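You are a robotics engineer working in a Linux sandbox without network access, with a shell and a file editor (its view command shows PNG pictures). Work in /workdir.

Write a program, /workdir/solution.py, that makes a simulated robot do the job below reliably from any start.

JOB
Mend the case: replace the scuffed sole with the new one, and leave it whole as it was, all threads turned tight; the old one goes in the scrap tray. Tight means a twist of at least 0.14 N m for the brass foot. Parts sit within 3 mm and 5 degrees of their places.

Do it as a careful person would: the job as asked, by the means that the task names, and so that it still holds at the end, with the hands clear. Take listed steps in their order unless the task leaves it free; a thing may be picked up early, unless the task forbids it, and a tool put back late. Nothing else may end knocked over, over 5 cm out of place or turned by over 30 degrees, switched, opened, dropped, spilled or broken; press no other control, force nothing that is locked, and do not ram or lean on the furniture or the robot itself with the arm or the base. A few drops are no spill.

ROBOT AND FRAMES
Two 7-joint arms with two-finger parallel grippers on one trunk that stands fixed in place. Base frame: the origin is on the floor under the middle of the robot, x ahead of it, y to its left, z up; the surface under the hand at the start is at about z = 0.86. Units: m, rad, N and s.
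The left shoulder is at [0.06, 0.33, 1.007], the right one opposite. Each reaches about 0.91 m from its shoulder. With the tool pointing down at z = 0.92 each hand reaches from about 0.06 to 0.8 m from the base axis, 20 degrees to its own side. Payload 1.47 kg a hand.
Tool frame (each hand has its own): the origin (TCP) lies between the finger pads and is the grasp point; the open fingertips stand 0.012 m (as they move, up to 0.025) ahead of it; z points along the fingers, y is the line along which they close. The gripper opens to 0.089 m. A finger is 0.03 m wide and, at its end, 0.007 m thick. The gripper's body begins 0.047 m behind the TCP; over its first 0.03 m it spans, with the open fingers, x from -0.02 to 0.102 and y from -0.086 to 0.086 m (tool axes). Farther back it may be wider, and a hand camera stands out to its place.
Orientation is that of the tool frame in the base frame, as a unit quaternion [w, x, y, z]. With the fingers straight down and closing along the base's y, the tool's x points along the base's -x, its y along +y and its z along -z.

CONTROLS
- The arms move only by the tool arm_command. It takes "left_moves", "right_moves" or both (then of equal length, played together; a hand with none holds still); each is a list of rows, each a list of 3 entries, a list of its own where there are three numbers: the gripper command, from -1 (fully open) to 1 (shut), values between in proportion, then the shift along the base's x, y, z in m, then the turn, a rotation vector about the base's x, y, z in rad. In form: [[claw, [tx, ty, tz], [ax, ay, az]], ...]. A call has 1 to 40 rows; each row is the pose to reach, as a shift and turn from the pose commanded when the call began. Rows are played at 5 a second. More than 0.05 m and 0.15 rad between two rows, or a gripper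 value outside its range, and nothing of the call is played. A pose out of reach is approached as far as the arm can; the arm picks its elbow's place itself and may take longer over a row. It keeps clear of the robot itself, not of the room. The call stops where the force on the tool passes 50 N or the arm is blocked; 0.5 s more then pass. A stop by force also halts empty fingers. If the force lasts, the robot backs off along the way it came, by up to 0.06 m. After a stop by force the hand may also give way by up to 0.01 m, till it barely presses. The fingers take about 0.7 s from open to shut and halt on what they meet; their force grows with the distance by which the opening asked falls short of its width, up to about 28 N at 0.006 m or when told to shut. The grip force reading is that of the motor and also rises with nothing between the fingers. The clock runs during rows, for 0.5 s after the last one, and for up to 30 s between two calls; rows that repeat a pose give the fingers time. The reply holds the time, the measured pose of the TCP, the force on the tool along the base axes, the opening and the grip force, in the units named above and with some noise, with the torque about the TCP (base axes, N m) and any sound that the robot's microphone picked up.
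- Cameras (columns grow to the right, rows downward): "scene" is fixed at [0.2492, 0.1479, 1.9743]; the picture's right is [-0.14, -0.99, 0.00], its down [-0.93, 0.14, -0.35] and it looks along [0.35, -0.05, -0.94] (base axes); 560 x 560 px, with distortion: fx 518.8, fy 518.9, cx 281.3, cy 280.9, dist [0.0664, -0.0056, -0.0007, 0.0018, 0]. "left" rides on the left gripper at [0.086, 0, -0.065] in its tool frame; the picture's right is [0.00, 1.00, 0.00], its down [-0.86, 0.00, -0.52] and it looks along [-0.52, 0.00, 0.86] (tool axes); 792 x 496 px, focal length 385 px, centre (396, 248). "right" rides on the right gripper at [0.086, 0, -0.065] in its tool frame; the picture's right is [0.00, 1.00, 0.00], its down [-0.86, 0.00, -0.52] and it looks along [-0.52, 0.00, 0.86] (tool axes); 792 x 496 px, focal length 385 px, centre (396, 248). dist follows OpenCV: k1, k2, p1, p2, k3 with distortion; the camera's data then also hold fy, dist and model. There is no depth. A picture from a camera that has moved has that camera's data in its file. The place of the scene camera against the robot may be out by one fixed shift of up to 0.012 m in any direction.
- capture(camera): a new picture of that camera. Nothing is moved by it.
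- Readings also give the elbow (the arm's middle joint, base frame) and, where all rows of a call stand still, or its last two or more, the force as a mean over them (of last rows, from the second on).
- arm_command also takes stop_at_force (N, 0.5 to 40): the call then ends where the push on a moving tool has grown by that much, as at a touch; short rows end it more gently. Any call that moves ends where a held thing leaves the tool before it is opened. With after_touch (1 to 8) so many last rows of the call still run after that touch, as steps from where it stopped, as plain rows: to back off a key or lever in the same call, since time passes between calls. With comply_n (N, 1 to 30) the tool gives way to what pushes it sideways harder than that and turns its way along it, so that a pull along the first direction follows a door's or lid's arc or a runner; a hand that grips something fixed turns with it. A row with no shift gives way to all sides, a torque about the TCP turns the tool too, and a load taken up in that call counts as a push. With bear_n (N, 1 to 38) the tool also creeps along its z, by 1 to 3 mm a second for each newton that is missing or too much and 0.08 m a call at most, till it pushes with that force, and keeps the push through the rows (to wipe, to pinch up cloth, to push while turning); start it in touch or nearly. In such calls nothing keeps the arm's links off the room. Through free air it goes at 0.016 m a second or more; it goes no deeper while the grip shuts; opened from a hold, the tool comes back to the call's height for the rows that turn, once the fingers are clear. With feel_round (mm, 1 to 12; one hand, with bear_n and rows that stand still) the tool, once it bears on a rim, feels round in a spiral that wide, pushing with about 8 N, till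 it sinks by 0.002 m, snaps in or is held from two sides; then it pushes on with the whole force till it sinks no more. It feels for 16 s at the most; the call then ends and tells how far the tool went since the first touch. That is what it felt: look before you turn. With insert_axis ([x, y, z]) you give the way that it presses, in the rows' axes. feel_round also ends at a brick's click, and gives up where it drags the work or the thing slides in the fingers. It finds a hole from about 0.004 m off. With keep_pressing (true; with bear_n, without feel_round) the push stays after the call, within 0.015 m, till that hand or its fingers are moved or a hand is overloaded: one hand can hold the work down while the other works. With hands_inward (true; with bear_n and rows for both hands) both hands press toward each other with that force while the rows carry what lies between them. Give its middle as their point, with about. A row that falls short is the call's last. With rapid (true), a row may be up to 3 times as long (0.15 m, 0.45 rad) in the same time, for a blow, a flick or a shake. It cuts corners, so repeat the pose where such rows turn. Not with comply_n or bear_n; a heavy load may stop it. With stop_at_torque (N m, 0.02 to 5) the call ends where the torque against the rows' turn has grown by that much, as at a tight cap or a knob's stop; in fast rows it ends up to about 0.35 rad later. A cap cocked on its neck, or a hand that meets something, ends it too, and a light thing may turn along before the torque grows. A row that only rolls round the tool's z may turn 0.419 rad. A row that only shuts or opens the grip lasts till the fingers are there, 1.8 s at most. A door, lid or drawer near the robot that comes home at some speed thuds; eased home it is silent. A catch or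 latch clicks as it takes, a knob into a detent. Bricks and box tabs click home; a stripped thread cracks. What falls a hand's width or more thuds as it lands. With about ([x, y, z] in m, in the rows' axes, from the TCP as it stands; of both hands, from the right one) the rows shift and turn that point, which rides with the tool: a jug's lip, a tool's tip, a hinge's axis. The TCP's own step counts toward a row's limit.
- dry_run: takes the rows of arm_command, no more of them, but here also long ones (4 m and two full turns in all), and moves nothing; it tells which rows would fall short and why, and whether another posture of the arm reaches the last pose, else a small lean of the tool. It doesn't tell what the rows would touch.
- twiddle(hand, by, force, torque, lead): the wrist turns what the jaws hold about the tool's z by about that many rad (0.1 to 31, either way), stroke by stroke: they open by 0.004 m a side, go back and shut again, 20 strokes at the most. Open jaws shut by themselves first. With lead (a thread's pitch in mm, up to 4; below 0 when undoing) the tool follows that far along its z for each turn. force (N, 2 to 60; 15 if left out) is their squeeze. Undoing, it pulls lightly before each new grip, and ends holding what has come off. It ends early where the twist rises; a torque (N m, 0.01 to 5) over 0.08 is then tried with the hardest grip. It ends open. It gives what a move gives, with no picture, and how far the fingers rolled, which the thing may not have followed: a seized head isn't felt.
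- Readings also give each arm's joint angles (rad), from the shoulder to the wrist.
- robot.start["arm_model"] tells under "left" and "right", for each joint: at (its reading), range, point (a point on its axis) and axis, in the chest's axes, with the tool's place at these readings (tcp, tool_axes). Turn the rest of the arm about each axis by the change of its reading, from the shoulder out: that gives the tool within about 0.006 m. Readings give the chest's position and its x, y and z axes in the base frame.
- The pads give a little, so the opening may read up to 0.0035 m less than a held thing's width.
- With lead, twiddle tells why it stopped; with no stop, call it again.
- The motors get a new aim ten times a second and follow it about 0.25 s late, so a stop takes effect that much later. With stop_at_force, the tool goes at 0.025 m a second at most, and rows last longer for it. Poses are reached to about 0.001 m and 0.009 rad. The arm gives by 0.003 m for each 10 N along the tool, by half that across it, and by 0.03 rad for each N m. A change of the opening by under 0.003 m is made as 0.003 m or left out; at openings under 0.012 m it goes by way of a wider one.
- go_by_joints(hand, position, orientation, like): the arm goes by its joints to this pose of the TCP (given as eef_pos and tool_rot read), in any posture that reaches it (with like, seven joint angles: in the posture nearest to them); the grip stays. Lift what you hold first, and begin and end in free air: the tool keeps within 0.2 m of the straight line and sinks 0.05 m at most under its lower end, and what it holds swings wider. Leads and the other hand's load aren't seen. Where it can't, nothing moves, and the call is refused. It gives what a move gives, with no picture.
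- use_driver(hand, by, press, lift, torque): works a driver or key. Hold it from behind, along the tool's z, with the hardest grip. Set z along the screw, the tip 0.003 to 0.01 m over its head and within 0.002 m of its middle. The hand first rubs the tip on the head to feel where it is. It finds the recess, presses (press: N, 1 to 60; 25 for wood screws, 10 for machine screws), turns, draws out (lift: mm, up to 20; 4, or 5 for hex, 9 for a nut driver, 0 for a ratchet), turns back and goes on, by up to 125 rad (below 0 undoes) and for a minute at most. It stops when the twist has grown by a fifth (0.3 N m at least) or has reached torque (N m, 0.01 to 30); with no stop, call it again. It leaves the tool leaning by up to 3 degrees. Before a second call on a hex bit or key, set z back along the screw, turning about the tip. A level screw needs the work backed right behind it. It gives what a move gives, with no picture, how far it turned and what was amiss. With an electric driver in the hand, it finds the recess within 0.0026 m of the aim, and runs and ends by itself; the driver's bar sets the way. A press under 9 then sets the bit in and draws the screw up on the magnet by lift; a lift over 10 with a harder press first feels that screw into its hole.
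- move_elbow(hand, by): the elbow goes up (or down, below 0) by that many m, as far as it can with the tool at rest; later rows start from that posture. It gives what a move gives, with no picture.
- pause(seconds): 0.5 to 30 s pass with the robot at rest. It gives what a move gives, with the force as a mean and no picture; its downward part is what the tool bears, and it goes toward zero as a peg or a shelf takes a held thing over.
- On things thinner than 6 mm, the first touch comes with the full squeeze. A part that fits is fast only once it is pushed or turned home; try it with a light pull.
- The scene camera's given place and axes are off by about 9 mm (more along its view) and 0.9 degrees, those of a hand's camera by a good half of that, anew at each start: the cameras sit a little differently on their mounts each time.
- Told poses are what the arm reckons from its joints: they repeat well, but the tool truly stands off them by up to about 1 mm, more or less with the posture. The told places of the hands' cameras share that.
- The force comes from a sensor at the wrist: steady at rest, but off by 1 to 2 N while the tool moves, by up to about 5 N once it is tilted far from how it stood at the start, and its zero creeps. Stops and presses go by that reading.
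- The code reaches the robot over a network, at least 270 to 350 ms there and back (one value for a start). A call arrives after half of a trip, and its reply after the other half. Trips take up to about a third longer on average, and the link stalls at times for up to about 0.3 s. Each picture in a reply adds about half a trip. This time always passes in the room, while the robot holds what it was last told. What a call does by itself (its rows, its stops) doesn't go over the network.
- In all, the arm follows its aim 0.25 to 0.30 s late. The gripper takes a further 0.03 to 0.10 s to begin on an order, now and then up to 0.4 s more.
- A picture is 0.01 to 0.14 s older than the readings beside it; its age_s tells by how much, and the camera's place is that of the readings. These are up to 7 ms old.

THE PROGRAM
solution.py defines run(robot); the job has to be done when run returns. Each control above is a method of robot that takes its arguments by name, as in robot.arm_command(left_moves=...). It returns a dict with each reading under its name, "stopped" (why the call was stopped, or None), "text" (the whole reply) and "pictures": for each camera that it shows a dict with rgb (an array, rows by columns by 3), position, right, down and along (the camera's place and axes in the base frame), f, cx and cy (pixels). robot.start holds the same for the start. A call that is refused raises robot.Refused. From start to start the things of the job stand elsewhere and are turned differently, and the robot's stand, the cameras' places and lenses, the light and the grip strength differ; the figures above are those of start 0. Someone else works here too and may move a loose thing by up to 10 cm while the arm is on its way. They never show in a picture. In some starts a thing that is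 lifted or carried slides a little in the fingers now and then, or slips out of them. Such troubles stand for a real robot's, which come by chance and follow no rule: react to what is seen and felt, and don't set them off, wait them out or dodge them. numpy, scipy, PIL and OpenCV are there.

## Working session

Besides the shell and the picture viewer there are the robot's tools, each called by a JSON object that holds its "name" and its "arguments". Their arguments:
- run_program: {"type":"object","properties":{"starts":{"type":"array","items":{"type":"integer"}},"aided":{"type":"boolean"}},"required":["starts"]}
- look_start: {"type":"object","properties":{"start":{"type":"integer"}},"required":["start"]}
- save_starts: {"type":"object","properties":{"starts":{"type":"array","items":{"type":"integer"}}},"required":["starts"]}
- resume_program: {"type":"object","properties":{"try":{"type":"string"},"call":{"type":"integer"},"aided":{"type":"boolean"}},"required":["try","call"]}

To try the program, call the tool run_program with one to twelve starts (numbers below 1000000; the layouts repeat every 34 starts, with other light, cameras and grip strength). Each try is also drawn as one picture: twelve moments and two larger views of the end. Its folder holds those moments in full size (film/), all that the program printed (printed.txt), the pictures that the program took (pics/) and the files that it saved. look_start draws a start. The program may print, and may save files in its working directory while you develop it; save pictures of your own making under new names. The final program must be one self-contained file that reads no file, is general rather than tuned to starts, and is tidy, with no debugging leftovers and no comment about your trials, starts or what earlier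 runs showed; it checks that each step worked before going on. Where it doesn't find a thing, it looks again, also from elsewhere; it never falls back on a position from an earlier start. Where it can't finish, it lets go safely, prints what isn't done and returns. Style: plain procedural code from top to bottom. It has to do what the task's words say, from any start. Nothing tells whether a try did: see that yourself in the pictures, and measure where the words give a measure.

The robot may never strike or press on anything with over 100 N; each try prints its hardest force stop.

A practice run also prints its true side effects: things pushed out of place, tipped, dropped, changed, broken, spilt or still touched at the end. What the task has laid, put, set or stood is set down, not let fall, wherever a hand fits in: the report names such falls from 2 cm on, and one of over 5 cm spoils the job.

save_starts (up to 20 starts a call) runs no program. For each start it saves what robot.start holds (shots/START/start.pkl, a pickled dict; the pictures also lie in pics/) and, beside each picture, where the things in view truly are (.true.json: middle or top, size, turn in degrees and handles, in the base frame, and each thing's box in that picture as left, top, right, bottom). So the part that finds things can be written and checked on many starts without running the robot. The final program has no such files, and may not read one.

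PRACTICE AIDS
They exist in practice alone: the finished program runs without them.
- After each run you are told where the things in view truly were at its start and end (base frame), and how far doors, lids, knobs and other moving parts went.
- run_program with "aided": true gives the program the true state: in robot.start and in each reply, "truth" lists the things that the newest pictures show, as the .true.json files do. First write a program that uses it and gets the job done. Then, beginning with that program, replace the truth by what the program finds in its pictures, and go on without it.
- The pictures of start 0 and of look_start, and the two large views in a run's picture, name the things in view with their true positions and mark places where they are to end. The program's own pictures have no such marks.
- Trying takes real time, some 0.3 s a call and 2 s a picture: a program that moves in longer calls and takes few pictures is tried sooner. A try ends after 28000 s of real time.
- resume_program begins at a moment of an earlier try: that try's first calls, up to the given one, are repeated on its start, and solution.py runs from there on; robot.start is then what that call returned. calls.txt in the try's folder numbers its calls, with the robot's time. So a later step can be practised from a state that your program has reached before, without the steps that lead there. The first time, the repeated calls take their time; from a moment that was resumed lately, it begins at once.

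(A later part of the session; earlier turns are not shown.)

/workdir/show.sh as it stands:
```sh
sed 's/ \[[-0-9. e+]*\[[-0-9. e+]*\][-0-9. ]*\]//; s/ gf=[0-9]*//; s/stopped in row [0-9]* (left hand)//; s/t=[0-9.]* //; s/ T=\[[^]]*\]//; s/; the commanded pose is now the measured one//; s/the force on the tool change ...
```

{"name": "run_program", "arguments": {"starts": [1000,1003,1006,1009,1012,1015,1018,1021,1024,1027,4086], "aided": true}}

```text
start 1000: the program ran to its end; ended at 937 s after 486 calls; force stops 0; side effects: none; picture: runs/038_start1000/film.png
truly, at the start (base frame, m): green vanity case middle [0.546, 0.181, 0.92], turned -70.0 degrees; new sole middle [0.601, 0.478, 0.882], turned -36.0 degrees; guard rim middle [0.55, 0.183, 0.968], turned -70.0 degrees; brass foot middle [0.478, 0.244, 0.98], turned -70.0 degrees; brass foot middle [0.533, 0.089, 0.98], turned -70.0 degrees; brass foot middle [0.567, 0.276, 0.98], turned -70.0 degrees; brass foot middle [0.622, 0.121, 0.98], turned -70.0 degrees; scuffed sole middle [0.55, 0.183, 0.974], turned -70.0 degrees; scrap tray top [0.604, -0.122, 0.863], turned -94.0 degrees; scrap tray middle [0.604, -0.122, 0.875], turned -94.0 degrees
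truly, at the end (base frame, m): green vanity case middle [0.546, 0.181, 0.92], turned -70.0 degrees; new sole middle [0.601, 0.478, 0.882], turned -36.0 degrees; guard rim middle [0.55, 0.182, 0.968], turned -70.0 degrees; brass foot middle [0.324, 0.14, 0.868], turned 90.0 degrees; brass foot middle [0.533, 0.089, 0.98], turned -70.0 degrees; brass foot middle [0.567, 0.276, 0.98], turned -70.0 degrees; brass foot middle [0.32, 0.21, 0.868], turned -109.0 degrees; scuffed sole middle [0.55, 0.182, 0.974], turned -70.0 degrees; scrap tray top [0.604, -0.122, 0.863], turned -94.0 degrees; scrap tray middle [0.604, -0.122, 0.875], turned -94.0 degrees
167 123 62 67 193 28 over

start 1003: the program ran to its end; ended at 1098 s after 604 calls; force stops 0; side effects: none; picture: runs/038_start1003/film.png
truly, at the start (base frame, m): green vanity case middle [0.575, 0.142, 0.92], turned -43.0 degrees; new sole middle [0.647, 0.533, 0.882], turned -105.0 degrees; guard rim middle [0.578, 0.145, 0.968], turned -43.0 degrees; brass foot middle [0.486, 0.166, 0.98], turned -43.0 degrees; brass foot middle [0.606, 0.054, 0.98], turned -43.0 degrees; brass foot middle [0.55, 0.236, 0.98], turned -43.0 degrees; brass foot middle [0.671, 0.124, 0.98], turned -43.0 degrees; scuffed sole middle [0.578, 0.145, 0.974], turned -43.0 degrees; scrap tray top [0.662, -0.177, 0.863], turned -116.0 degrees; scrap tray middle [0.662, -0.177, 0.875], turned -116.0 degrees
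truly, at the end (base frame, m): green vanity case middle [0.553, 0.169, 0.92], turned -43.0 degrees; new sole middle [0.647, 0.533, 0.882], turned -105.0 degrees; guard rim middle [0.556, 0.172, 0.968], turned -43.0 degrees; brass foot middle [0.454, -0.041, 0.868], turned 135.0 degrees; brass foot middle [0.584, 0.082, 0.98], turned -43.0 degrees; brass foot middle [0.529, 0.263, 0.98], turned -43.0 degrees; brass foot middle [0.284, 0.135, 0.868], turned -54.0 degrees; scuffed sole middle [0.556, 0.172, 0.974], turned -43.0 degrees; scrap tray top [0.662, -0.177, 0.863], turned -116.0 degrees; scrap tray middle [0.662, -0.177, 0.875], turned -116.0 degrees
244 184 65 316 over

start 1006: the program ran to its end; ended at 1041 s after 557 calls; force stops 0; side effects: none; picture: runs/038_start1006/film.png
truly, at the start (base frame, m): green vanity case middle [0.585, 0.2, 0.92], turned -54.0 degrees; new sole middle [0.655, 0.58, 0.882], turned 66.0 degrees; guard rim middle [0.588, 0.203, 0.968], turned -54.0 degrees; brass foot middle [0.501, 0.241, 0.98], turned -54.0 degrees; brass foot middle [0.599, 0.109, 0.98], turned -54.0 degrees; brass foot middle [0.578, 0.297, 0.98], turned -54.0 degrees; brass foot middle [0.675, 0.165, 0.98], turned -54.0 degrees; scuffed sole middle [0.588, 0.203, 0.974], turned -54.0 degrees; scrap tray top [0.571, -0.112, 0.863], turned -93.0 degrees; scrap tray middle [0.571, -0.112, 0.875], turned -93.0 degrees
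truly, at the end (base frame, m): green vanity case middle [0.496, 0.189, 0.92], turned -54.0 degrees; new sole middle [0.655, 0.58, 0.882], turned 66.0 degrees; guard rim middle [0.499, 0.191, 0.968], turned -54.0 degrees; brass foot middle [0.271, 0.135, 0.868], turned -106.0 degrees; brass foot middle [0.51, 0.097, 0.98], turned -54.0 degrees; brass foot middle [0.489, 0.286, 0.98], turned -54.0 degrees; brass foot middle [0.33, 0.386, 0.868], turned 10.0 degrees; scuffed sole middle [0.499, 0.191, 0.974], turned -54.0 degrees; scrap tray top [0.571, -0.112, 0.863], turned -93.0 degrees; scrap tray middle [0.571, -0.112, 0.875], turned -93.0 degrees
55 387 60 259 over

start 1009: the program ran to its end; ended at 933 s after 501 calls; force stops 0; side effects: none; picture: runs/038_start1009/film.png
truly, at the start (base frame, m): green vanity case middle [0.572, 0.138, 0.92], turned -50.0 degrees; new sole middle [0.62, 0.411, 0.882], turned -177.0 degrees; guard rim middle [0.575, 0.14, 0.968], turned -50.0 degrees; brass foot middle [0.486, 0.173, 0.98], turned -50.0 degrees; brass foot middle [0.591, 0.047, 0.98], turned -50.0 degrees; brass foot middle [0.559, 0.234, 0.98], turned -50.0 degrees; brass foot middle [0.664, 0.108, 0.98], turned -50.0 degrees; scuffed sole middle [0.575, 0.14, 0.974], turned -50.0 degrees; scrap tray top [0.644, -0.188, 0.863], turned -98.0 degrees; scrap tray middle [0.644, -0.188, 0.875], turned -98.0 degrees
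truly, at the end (base frame, m): green vanity case middle [0.544, 0.162, 0.92], turned -51.0 degrees; new sole middle [0.62, 0.411, 0.882], turned -177.0 degrees; guard rim middle [0.548, 0.165, 0.968], turned -51.0 degrees; brass foot middle [0.444, -0.065, 0.868], turned -39.0 degrees; brass foot middle [0.563, 0.071, 0.98], turned -51.0 degrees; brass foot middle [0.533, 0.258, 0.98], turned -51.0 degrees; brass foot middle [0.354, 0.375, 0.868], turned -3.0 degrees; scuffed sole middle [0.548, 0.165, 0.974], turned -51.0 degrees; scrap tray top [0.644, -0.188, 0.863], turned -98.0 degrees; scrap tray middle [0.644, -0.188, 0.875], turned -98.0 degrees
58 107 240 233 over

start 1012: the program ran to its end; ended at 967 s after 504 calls; force stops 0; side effects: none; picture: runs/038_start1012/film.png
truly, at the start (base frame, m): green vanity case middle [0.584, 0.096, 0.92], turned -62.0 degrees; new sole middle [0.588, 0.412, 0.882], turned -6.0 degrees; guard rim middle [0.588, 0.098, 0.968], turned -62.0 degrees; brass foot middle [0.507, 0.148, 0.98], turned -62.0 degrees; brass foot middle [0.584, 0.003, 0.98], turned -62.0 degrees; brass foot middle [0.591, 0.193, 0.98], turned -62.0 degrees; brass foot middle [0.668, 0.048, 0.98], turned -62.0 degrees; scuffed sole middle [0.588, 0.098, 0.974], turned -62.0 degrees; scrap tray top [0.642, -0.221, 0.863], turned -81.0 degrees
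truly, at the end (base frame, m): green vanity case middle [0.536, 0.134, 0.92], turned -62.0 degrees; new sole middle [0.588, 0.412, 0.882], turned -6.0 degrees; guard rim middle [0.54, 0.136, 0.968], turned -62.0 degrees; brass foot middle [0.285, 0.135, 0.868], turned -134.0 degrees; brass foot middle [0.537, 0.042, 0.98], turned -62.0 degrees; brass foot middle [0.544, 0.231, 0.98], turned -62.0 degrees; brass foot middle [0.27, 0.2, 0.868], turned -27.0 degrees; scuffed sole middle [0.54, 0.136, 0.974], turned -62.0 degrees; scrap tray top [0.642, -0.221, 0.863], turned -81.0 degrees
247 110 58 244 over

start 1015: the program ran to its end; ended at 1102 s after 568 calls; force stops 0; side effects: none; picture: runs/038_start1015/film.png
truly, at the start (base frame, m): green vanity case middle [0.497, 0.19, 0.92], turned -128.0 degrees; new sole middle [0.674, 0.604, 0.882], turned -135.0 degrees; guard rim middle [0.501, 0.187, 0.968], turned -128.0 degrees; brass foot middle [0.515, 0.281, 0.98], turned -128.0 degrees; brass foot middle [0.413, 0.152, 0.98], turned -128.0 degrees; brass foot middle [0.589, 0.222, 0.98], turned -128.0 degrees; brass foot middle [0.487, 0.093, 0.98], turned -128.0 degrees; scuffed sole middle [0.501, 0.187, 0.974], turned -128.0 degrees; scrap tray top [0.581, -0.138, 0.863], turned -88.0 degrees; scrap tray middle [0.581, -0.138, 0.875], turned -88.0 degrees
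truly, at the end (base frame, m): green vanity case middle [0.497, 0.19, 0.92], turned -128.0 degrees; new sole middle [0.674, 0.604, 0.882], turned -135.0 degrees; guard rim middle [0.501, 0.187, 0.968], turned -128.0 degrees; brass foot middle [0.22, 0.149, 0.868], turned 126.0 degrees; brass foot middle [0.413, 0.152, 0.98], turned -128.0 degrees; brass foot middle [0.589, 0.223, 0.98], turned -128.0 degrees; brass foot middle [0.331, 0.545, 0.868], turned 18.0 degrees; scuffed sole middle [0.501, 0.187, 0.974], turned -128.0 degrees; scrap tray top [0.581, -0.138, 0.863], turned -88.0 degrees
125 181 66 92 61 65 184 over

start 1018: the program ran to its end; ended at 965 s after 488 calls; force stops 0; side effects: none; picture: runs/038_start1018/film.png
truly, at the start (base frame, m): green vanity case middle [0.572, 0.095, 0.92], turned -93.0 degrees; new sole middle [0.83, 0.462, 0.882], turned 144.0 degrees; guard rim middle [0.576, 0.095, 0.968], turned -93.0 degrees; brass foot middle [0.533, 0.179, 0.98], turned -93.0 degrees; brass foot middle [0.524, 0.016, 0.98], turned -93.0 degrees; brass foot middle [0.628, 0.175, 0.98], turned -93.0 degrees; brass foot middle [0.619, 0.011, 0.98], turned -93.0 degrees; scuffed sole middle [0.576, 0.095, 0.974], turned -93.0 degrees; scrap tray top [0.757, -0.202, 0.863], turned -62.0 degrees
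truly, at the end (base frame, m): green vanity case middle [0.546, 0.107, 0.92], turned -93.0 degrees; new sole middle [0.83, 0.462, 0.882], turned 144.0 degrees; guard rim middle [0.551, 0.107, 0.968], turned -93.0 degrees; brass foot middle [0.46, 0.376, 0.868], turned 108.0 degrees; brass foot middle [0.498, 0.028, 0.98], turned -93.0 degrees; brass foot middle [0.603, 0.186, 0.98], turned -93.0 degrees; brass foot middle [0.39, 0.365, 0.868], turned -42.0 degrees; scuffed sole middle [0.551, 0.107, 0.974], turned -93.0 degrees; scrap tray top [0.757, -0.202, 0.863], turned -62.0 degrees; repair board middle [0.664, 0.418, 0.864], turned -88.0 degrees
63 62 63 269 124 59 over

start 1021: the program ran to its end; ended at 541 s after 290 calls; force stops 0; side effects: vanity foot is still touched; picture: runs/038_start1021/film.png
truly, at the start (base frame, m): green vanity case middle [0.579, 0.034, 0.92], turned -97.0 degrees; new sole middle [0.648, 0.447, 0.882], turned 138.0 degrees; guard rim middle [0.584, 0.033, 0.968], turned -97.0 degrees; brass foot middle [0.547, 0.12, 0.98], turned -97.0 degrees; brass foot middle [0.526, -0.042, 0.98], turned -97.0 degrees; brass foot middle [0.641, 0.108, 0.98], turned -97.0 degrees; brass foot middle [0.62, -0.054, 0.98], turned -97.0 degrees; scuffed sole middle [0.584, 0.033, 0.974], turned -97.0 degrees; scrap tray top [0.509, -0.286, 0.863], turned -78.0 degrees; scrap tray middle [0.509, -0.286, 0.875], turned -78.0 degrees; repair board middle [0.55, 0.374, 0.864], turned -84.0 degrees
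truly, at the end (base frame, m): green vanity case middle [0.532, 0.067, 0.92], turned -98.0 degrees; new sole middle [0.648, 0.447, 0.882], turned 138.0 degrees; guard rim middle [0.536, 0.066, 0.968], turned -98.0 degrees; brass foot middle [0.116, -0.021, 0.751], turned 26.0 degrees; brass foot middle [0.478, -0.008, 0.98], turned -98.0 degrees; brass foot middle [0.594, 0.141, 0.98], turned -98.0 degrees; brass foot middle [0.326, 0.441, 0.868], turned 128.0 degrees; scuffed sole middle [0.536, 0.066, 0.974], turned -98.0 degrees; scrap tray top [0.509, -0.286, 0.863], turned -78.0 degrees; repair board middle [0.55, 0.374, 0.864], turned -84.0 degrees; scrap tray middle [0.509, -0.286, 0.875], turned -78.0 degrees
88 29 32 Stopped: a foot was not found. Not done: take the feet off, take the rim off, take the old sole off, put the old sole in the tray, put the new sole on, put the rim on, screw the feet tight, put the case back in its place.

start 1024: the program ran to its end; ended at 1060 s after 527 calls; force stops 0; side effects: none; picture: runs/038_start1024/film.png
truly, at the start (base frame, m): green vanity case middle [0.609, 0.214, 0.92], turned -84.0 degrees; new sole middle [0.758, 0.554, 0.882], turned -27.0 degrees; guard rim middle [0.613, 0.214, 0.968], turned -84.0 degrees; brass foot middle [0.557, 0.291, 0.98], turned -84.0 degrees; brass foot middle [0.575, 0.128, 0.98], turned -84.0 degrees; brass foot middle [0.651, 0.301, 0.98], turned -84.0 degrees; brass foot middle [0.67, 0.138, 0.98], turned -84.0 degrees; scuffed sole middle [0.613, 0.214, 0.974], turned -84.0 degrees; scrap tray top [0.576, -0.099, 0.863], turned -95.0 degrees; repair board middle [0.633, 0.522, 0.864], turned -103.0 degrees
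truly, at the end (base frame, m): green vanity case middle [0.609, 0.213, 0.92], turned -84.0 degrees; new sole middle [0.758, 0.554, 0.882], turned -27.0 degrees; guard rim middle [0.614, 0.213, 0.968], turned -84.0 degrees; brass foot middle [0.4, 0.401, 0.868], turned -135.0 degrees; brass foot middle [0.575, 0.127, 0.98], turned -84.0 degrees; brass foot middle [0.652, 0.3, 0.98], turned -84.0 degrees; scuffed sole middle [0.614, 0.213, 0.974], turned -84.0 degrees; scrap tray top [0.576, -0.099, 0.863], turned -95.0 degrees; repair board middle [0.633, 0.522, 0.864], turned -103.0 degrees
77 28 61 68 69 66 33 69 247 over

start 1027: the program ran to its end; ended at 941 s after 484 calls; force stops 0; side effects: none; picture: runs/038_start1027/film.png
truly, at the start (base frame, m): green vanity case middle [0.532, 0.142, 0.92], turned -105.0 degrees; new sole middle [0.639, 0.503, 0.882], turned 180.0 degrees; guard rim middle [0.536, 0.141, 0.968], turned -105.0 degrees; brass foot middle [0.512, 0.233, 0.98], turned -105.0 degrees; brass foot middle [0.469, 0.075, 0.98], turned -105.0 degrees; brass foot middle [0.604, 0.208, 0.98], turned -105.0 degrees; brass foot middle [0.561, 0.05, 0.98], turned -105.0 degrees; scuffed sole middle [0.536, 0.141, 0.974], turned -105.0 degrees; scrap tray top [0.565, -0.165, 0.863], turned -86.0 degrees; scrap tray middle [0.565, -0.165, 0.875], turned -86.0 degrees
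truly, at the end (base frame, m): green vanity case middle [0.532, 0.142, 0.92], turned -105.0 degrees; new sole middle [0.641, 0.504, 0.882], turned 180.0 degrees; guard rim middle [0.537, 0.141, 0.968], turned -105.0 degrees; brass foot middle [0.325, 0.4, 0.868], turned -53.0 degrees; brass foot middle [0.469, 0.075, 0.98], turned -105.0 degrees; brass foot middle [0.604, 0.208, 0.98], turned -105.0 degrees; scuffed sole middle [0.536, 0.141, 0.974], turned -105.0 degrees; scrap tray top [0.565, -0.165, 0.863], turned -86.0 degrees; repair board middle [0.555, 0.475, 0.864], turned -101.0 degrees
30 156 192 60 66 61 68 over

start 4086: the program ran to its end; ended at 963 s after 516 calls; force stops 0; side effects: none; picture: runs/038_start4086/film.png
truly, at the start (base frame, m): green vanity case middle [0.586, 0.097, 0.92], turned -102.0 degrees; new sole middle [0.718, 0.452, 0.882], turned 110.0 degrees; guard rim middle [0.59, 0.096, 0.968], turned -102.0 degrees; brass foot middle [0.562, 0.186, 0.98], turned -102.0 degrees; brass foot middle [0.526, 0.026, 0.98], turned -102.0 degrees; brass foot middle [0.654, 0.166, 0.98], turned -102.0 degrees; brass foot middle [0.619, 0.006, 0.98], turned -102.0 degrees; scuffed sole middle [0.59, 0.096, 0.974], turned -102.0 degrees; scrap tray top [0.677, -0.223, 0.863], turned -108.0 degrees; scrap tray middle [0.677, -0.223, 0.875], turned -108.0 degrees
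truly, at the end (base frame, m): green vanity case middle [0.567, 0.121, 0.92], turned -102.0 degrees; new sole middle [0.718, 0.452, 0.882], turned 110.0 degrees; guard rim middle [0.571, 0.12, 0.968], turned -102.0 degrees; brass foot middle [0.508, 0.049, 0.98], turned -102.0 degrees; brass foot middle [0.635, 0.19, 0.98], turned -102.0 degrees; brass foot middle [0.35, 0.375, 0.868], turned -39.0 degrees; scuffed sole middle [0.571, 0.12, 0.974], turned -102.0 degrees; scrap tray top [0.677, -0.223, 0.863], turned -108.0 degrees
228 29 261 30 62 Stopped: a foot was not found. Not done: take the feet off, take the rim off, take the old sole off, put the old sole in the tray, put the new sole on, put the rim on, screw the feet tight, put the case back in its place.
```

```bash
cd /workdir && cat t23.py && python t23.py 038 && python t23.py 034 | tail -5; cat ev.sh pv.sh lk.py
```

```text
import re,glob,pickle,sys,numpy as np
rows=[]
for r in sorted(sum([glob.glob('runs/%s_*'%a) for a in sys.argv[1:]],[])):
    L=open(r+'/log.txt').read().split('\n')
    for i,l in enumerate(L):
        if 'DROP' in l:
            p=np.array([float(x) for x in re.search(r'\[([^\]]*)\]',l).group(1).split()])[:2]/1000
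            j=i
            while not re.match(r'#\d+ look',L[j]): j+=1
            v=pickle.load(open(r+'/v%03d.pk'%int(L[j].split()[0][1:]),'rb')); s=v['state']
            c=s['case']; known=[f[:2] for f in s['feet']]+[(c[0]+c[1]@k)[:2] for n,k in enumerate(np.array([[0.082,0.0475,0],[-0.082,-0.0475,0],[-0.082,0.0475,0],[0.082,-0.0475,0]])) if n in s['capped']]
            f=[x for x in v['truth'] if x['name']=='brass foot' and all(np.hypot(*(np.array(x['centre'][:2])-k))>0.012 for k in known)]
            d=np.linalg.norm(np.maximum(abs((np.r_[p,0]-c[0]*[1,1,0])@c[1])[:2]-[.112,.07],0))
            if not f: rows.append((d,9,-1,0)); continue
            rows.append((d,np.hypot(*(np.array(f[0]['centre'][:2])-p)),f[0]['tilt'],f[0]['centre'][2]))
rows=np.array(rows)
for name,m in (('over case',rows[:,0]==0),('<4cm past',(rows[:,0]>0)&(rows[:,0]<0.04)),('table',rows[:,0]>=0.04)):
    x=rows[m]; x=x[np.argsort(x[:,1])]; print(name,len(x),' '.join('%d%s'%(100*a[1],{0:'',90:'L',-1:'?'}.get(int(a[2]),'u')+('c' if a[3]>0.95 else '')) for a in x))
over case 8 2uc 3c 3 5Lc 6Lc 14u 39L 47L
<4cm past 12 0L 1 2 2c 3 3 3u 3 4u 12 13 20
table 41 0 0 0 0L 1 1 1 1L 1L 1 2L 2 2 2 2 2 3 3 3L 3u 3 3 3 3 3 3u 4 4 4 4u 4L 4 5L 5 6u 7 7u 8u 10u 900? 900?
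over case 19 2u 2uc 4uc 5uc 5uc 5u 6c 6 6c 6c 7L 8u 8 12u 15 19L 21 41 900?
<4cm past 9 2u 3 4 4 5 10 10 900? 900?
table 39 0L 0 0u 0u 1 1L 1u 1 2u 2u 2 3 3 3u 3 3L 3 3 3 3u 4u 4 4 4 4 5 5 5 5u 5 5L 5 6u 6 8 10L 17 17 19
# events after the last DROP (or last n lines)
L=runs/$1/log.txt; a=$(grep -n "${3:-DROP}" $L | tail -1 | cut -d: -f1); tail -n +${a:-1} $L | grep "^<<\|DROP\|foot seen\|bore\|widths\|  fetch\|foot \[\|left the tool\|leant\|out of reach\|look" | sed 's/array//g; s/foot \([0-9]* [-0-9]* [0-9]*\)/F \1/g; s/; scu.*//; s/look left look<//; s/<pick_foot.*//' | sh show.sh 140 | awk '/^#[0-9]* find_foot/{printf "%s ",$1; next} /^#[0-9]* pick_foot/{printf "%s ",$1; next} {sub(/^ +/,""); print}' | head -${2:-30}
# plate events after the last DROP
L=runs/$1/log.txt; a=$(grep -n "${3:-DROP}" $L | tail -1 | cut -d: -f1); tail -n +${a:-1} $L | grep "^<<\|DROP\|  find\|  close\|look\|in hand\|short\|seated\|under\|leant\|out of reach" | sed 's/array//g; s/np.float64//g; s/; foot [^;]*//g; s/look left look<//; s/look right look<//; s/; tray.*//' | cut -c1-170 | awk '/^#[0-9]* [a-z_]*</{printf "%s ",$1; next} {sub(/^ +/,""); print}' | head -${2:-30}
# python lk.py run n n n ... : sheet of looks
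from data import *
import sys
d='runs/'+sys.argv[1]; ims=[]
for a in sys.argv[2:]:
    if ':' in a: r,a=a.split(':'); d='runs/'+r
    im=cv2.resize(load2(d,int(a))['rgb'],None,fx=.66,fy=.66,interpolation=cv2.INTER_AREA); cv2.putText(im,d[9:]+' '+a,(4,16),0,0.55,(255,255,0),2); ims.append(im)
sheet(ims,'pics/a.png',3)
```

```bash
cd /workdir && grep -h -E "DROP|GOT" runs/038_start1021/log.txt runs/038_start4086/log.txt | cut -c1-220
```

```text
     DROP 0 [401. 287. 860.] 0.67 0.929
     GOT 0 88 [([311, 78, 889], 0), ([478, -8, 980], 0), ([594, 141, 980], 0), ([326, 441, 868], 0)]
     DROP 1 [316. 148. 860.] 0.85 0.93
     GOT 1 29 [([291, 114, 888], 0), ([478, -8, 980], 0), ([594, 141, 980], 0), ([326, 441, 868], 0)]
     DROP 2 [438.  96. 860.] 0.24 1.031
     GOT 2 32 [([300, 97, 888], 0), ([478, -8, 980], 0), ([594, 141, 980], 0), ([326, 441, 868], 0)]
     DROP 3 [492. 111. 860.] 0.7 1.031
     DROP 0 [481. 157. 860.] 0.23 1.031
     GOT 0 228 [([306, 115, 888], 0), ([508, 49, 980], 0), ([635, 190, 980], 0), ([350, 375, 868], 0)]
     DROP 1 [326. 176. 860.] 0.31 0.93
     GOT 1 29 [([309, 145, 888], 1), ([508, 49, 980], 0), ([635, 190, 980], 0), ([350, 375, 868], 0)]
     DROP 2 [610. 219. 860.] 0.1 1.03
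     GOT 2 261 [([308, 167, 888], 0), ([508, 49, 980], 0), ([635, 190, 980], 0), ([350, 375, 868], 0)]
     DROP 3 [366. 326. 860.] 0.54 0.929
     GOT 3 30 [([354, 288, 888], 0), ([508, 49, 980], 0), ([635, 190, 980], 0), ([350, 375, 868], 0)]
     DROP 4 [437. 337. 860.] 0.72 0.962
     GOT 4 62 [([350, 159, 888], 0), ([508, 49, 980], 0), ([635, 190, 980], 0), ([350, 375, 868], 0)]
     DROP 5 [542. 209. 860.] 0.98 1.03
```

```bash
cd /workdir && ls runs | cut -c1-3 | sort | uniq -c | tr '\n' ' ' | tr -s ' '; echo; cat src/dbg.py; grep -c "left the tool" runs/0{25,37}_*/log.txt | tr '\n' ' '
```

```text
 6 008 2 009 3 010 1 011 12 012 10 013 1 016 12 017 1 018 1 019 12 020 1 021 1 022 1 023 1 024 12 025 1 026 12 027 1 028 1 029 1 030 1 031 1 032 1 033 12 034 1 035 3 036 11 037 11 038 


# ---- practice only
import pickle as _pk, time as _tm
_log = open("log.txt", "w", buffering=1)
_n = [0]
def note(*a):
    print("    ", *a, file=_log)
_call = call
def call(name, **k):
    t = _tm.time()
    r = _call(name, **k)
    _n[0] += 1
    if "truth" in r: state["truth"] = r["truth"]
    if name != "capture" and "left_eef_pos" in r:
        h = k.get("hand") or ("left" if "left_moves" in k else "right" if "right_moves" in k else "left")
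        p, R = tool(h); f, l = facing_and_lean(R)
        rows = k.get(h + "_moves")
        txt = "|".join(x for x in r["text"].split("\n") if x and not x.startswith(("left_", "right_", "chest", "clock", "stopped", "truth", "left joints", "right joints")))
        print("#%d t=%.1f %s %s %s%s -> p=%s f=%.2f l=%.2f F=%s T=%s gap=%.4f gf=%.0f j=%s %s %s" % (_n[0], r["clock"], h[0], name if not rows else "%dr" % len(rows),
              "" if not rows else "[%.2f %s %s]" % (rows[-1][0], np.round(np.array(rows[-1][1]) * 1000, 1), ' '.join('%.1f' % x for x in np.degrees(rows[-1][2]))),
              {a[-6:]: b for a, b in k.items() if "moves" not in a and a not in ("hand", "rapid", "position", "orientation", "like")} or "", np.round(p * 1000, 1), np.degrees(f), np.degrees(np.linalg.norm(l)),
              r[h + "_ft_force"], r[h + "_torque"], r[h + "_finger_gap"], r[h + "_grasp_force"], ",".join("%.1f" % x for x in r[h + "_joint angles"]), r["stopped"] or "", txt[:300]), file=_log)
    return r
_look = look
def look(hand):
    import sys
    v = _look(hand)
    who = "<".join(sys._getframe(i).f_code.co_name for i in (1, 2, 3))
    _pk.dump({"hand": hand, "tool": v["tool"], "gap": float(reading(hand, "finger_gap")), "fix": state["correction"][hand], "case": state.get("case"), "grip": state.get("grip"), "who": who,
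              "truth": state.get("truth"), "state": {a: b for a, b in state.items() if a not in ("robot", "reading", "truth", "bare")}}, open("v%03d.pk" % _n[0], "wb"))
    if "bare" in state and "bare saved" not in globals(): globals()["bare saved"] = _pk.dump(state["bare"], open("bare.pk", "wb"))
    print("#%d look %s %s" % (_n[0], hand, who), file=_log)
    return v

def _wrap(name):
    f = globals()[name]
    def g(*a, **k):
        print(">>", name, file=_log)
        r = f(*a, **k)
        if state.get("truth") is not None:
            print("<<", name, r if isinstance(r, (bool, np.bool_)) else "", "; ".join("%s %s %s/%s" % (x["name"].split()[-1] if "sole" not in x["name"] else x["name"][:3], " ".join("%d" % round(1000 * v) for v in x["centre"]), int(x["yaw"]), x.get("tilt")) for x in state["truth"] if "centre" in x and not x["name"].startswith("repair")), file=_log)
        return r
    globals()[name] = g
for _f in "slide_case unscrew park_foot pick_rim pick_sole put_down fit_over_studs pick_foot start_foot tighten calibrate fetch_foot tip_foot".split():
    if _f in globals(): _wrap(_f)


_run0 = run
def run(robot):
    import traceback
    try:
        _run0(robot)
    except Exception as e:
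        traceback.print_exc(file=_log); print("CRASH", repr(e)[:100], traceback.extract_tb(e.__traceback__)[-1][1:3])
runs/025_start2049/log.txt:0 runs/025_start2053/log.txt:3 runs/025_start2057/log.txt:2 runs/025_start2059/log.txt:0 runs/025_start2060/log.txt:0 runs/025_start2061/log.txt:0 runs/025_start2063/log.txt:0 runs/025_start2064/log.txt:0 runs/025_start2065/log.txt:0 runs/025_start2066/log.txt:1 runs/025_start2067/log.txt:0 runs/025_start2068/log.txt:3 runs/037_start4080/log.txt:0 runs/037_start4081/log.txt:3 runs/037_start4082/log.txt:0 runs/037_start4083/log.txt:0 runs/037_start4084/log.txt:0 runs/037_start4085/log.txt:2 runs/037_start4086/log.txt:2 runs/037_start4087/log.txt:0 runs/037_start4088/log.txt:1 runs/037_start4090/log.txt:0 runs/037_start4091/log.txt:0 
```

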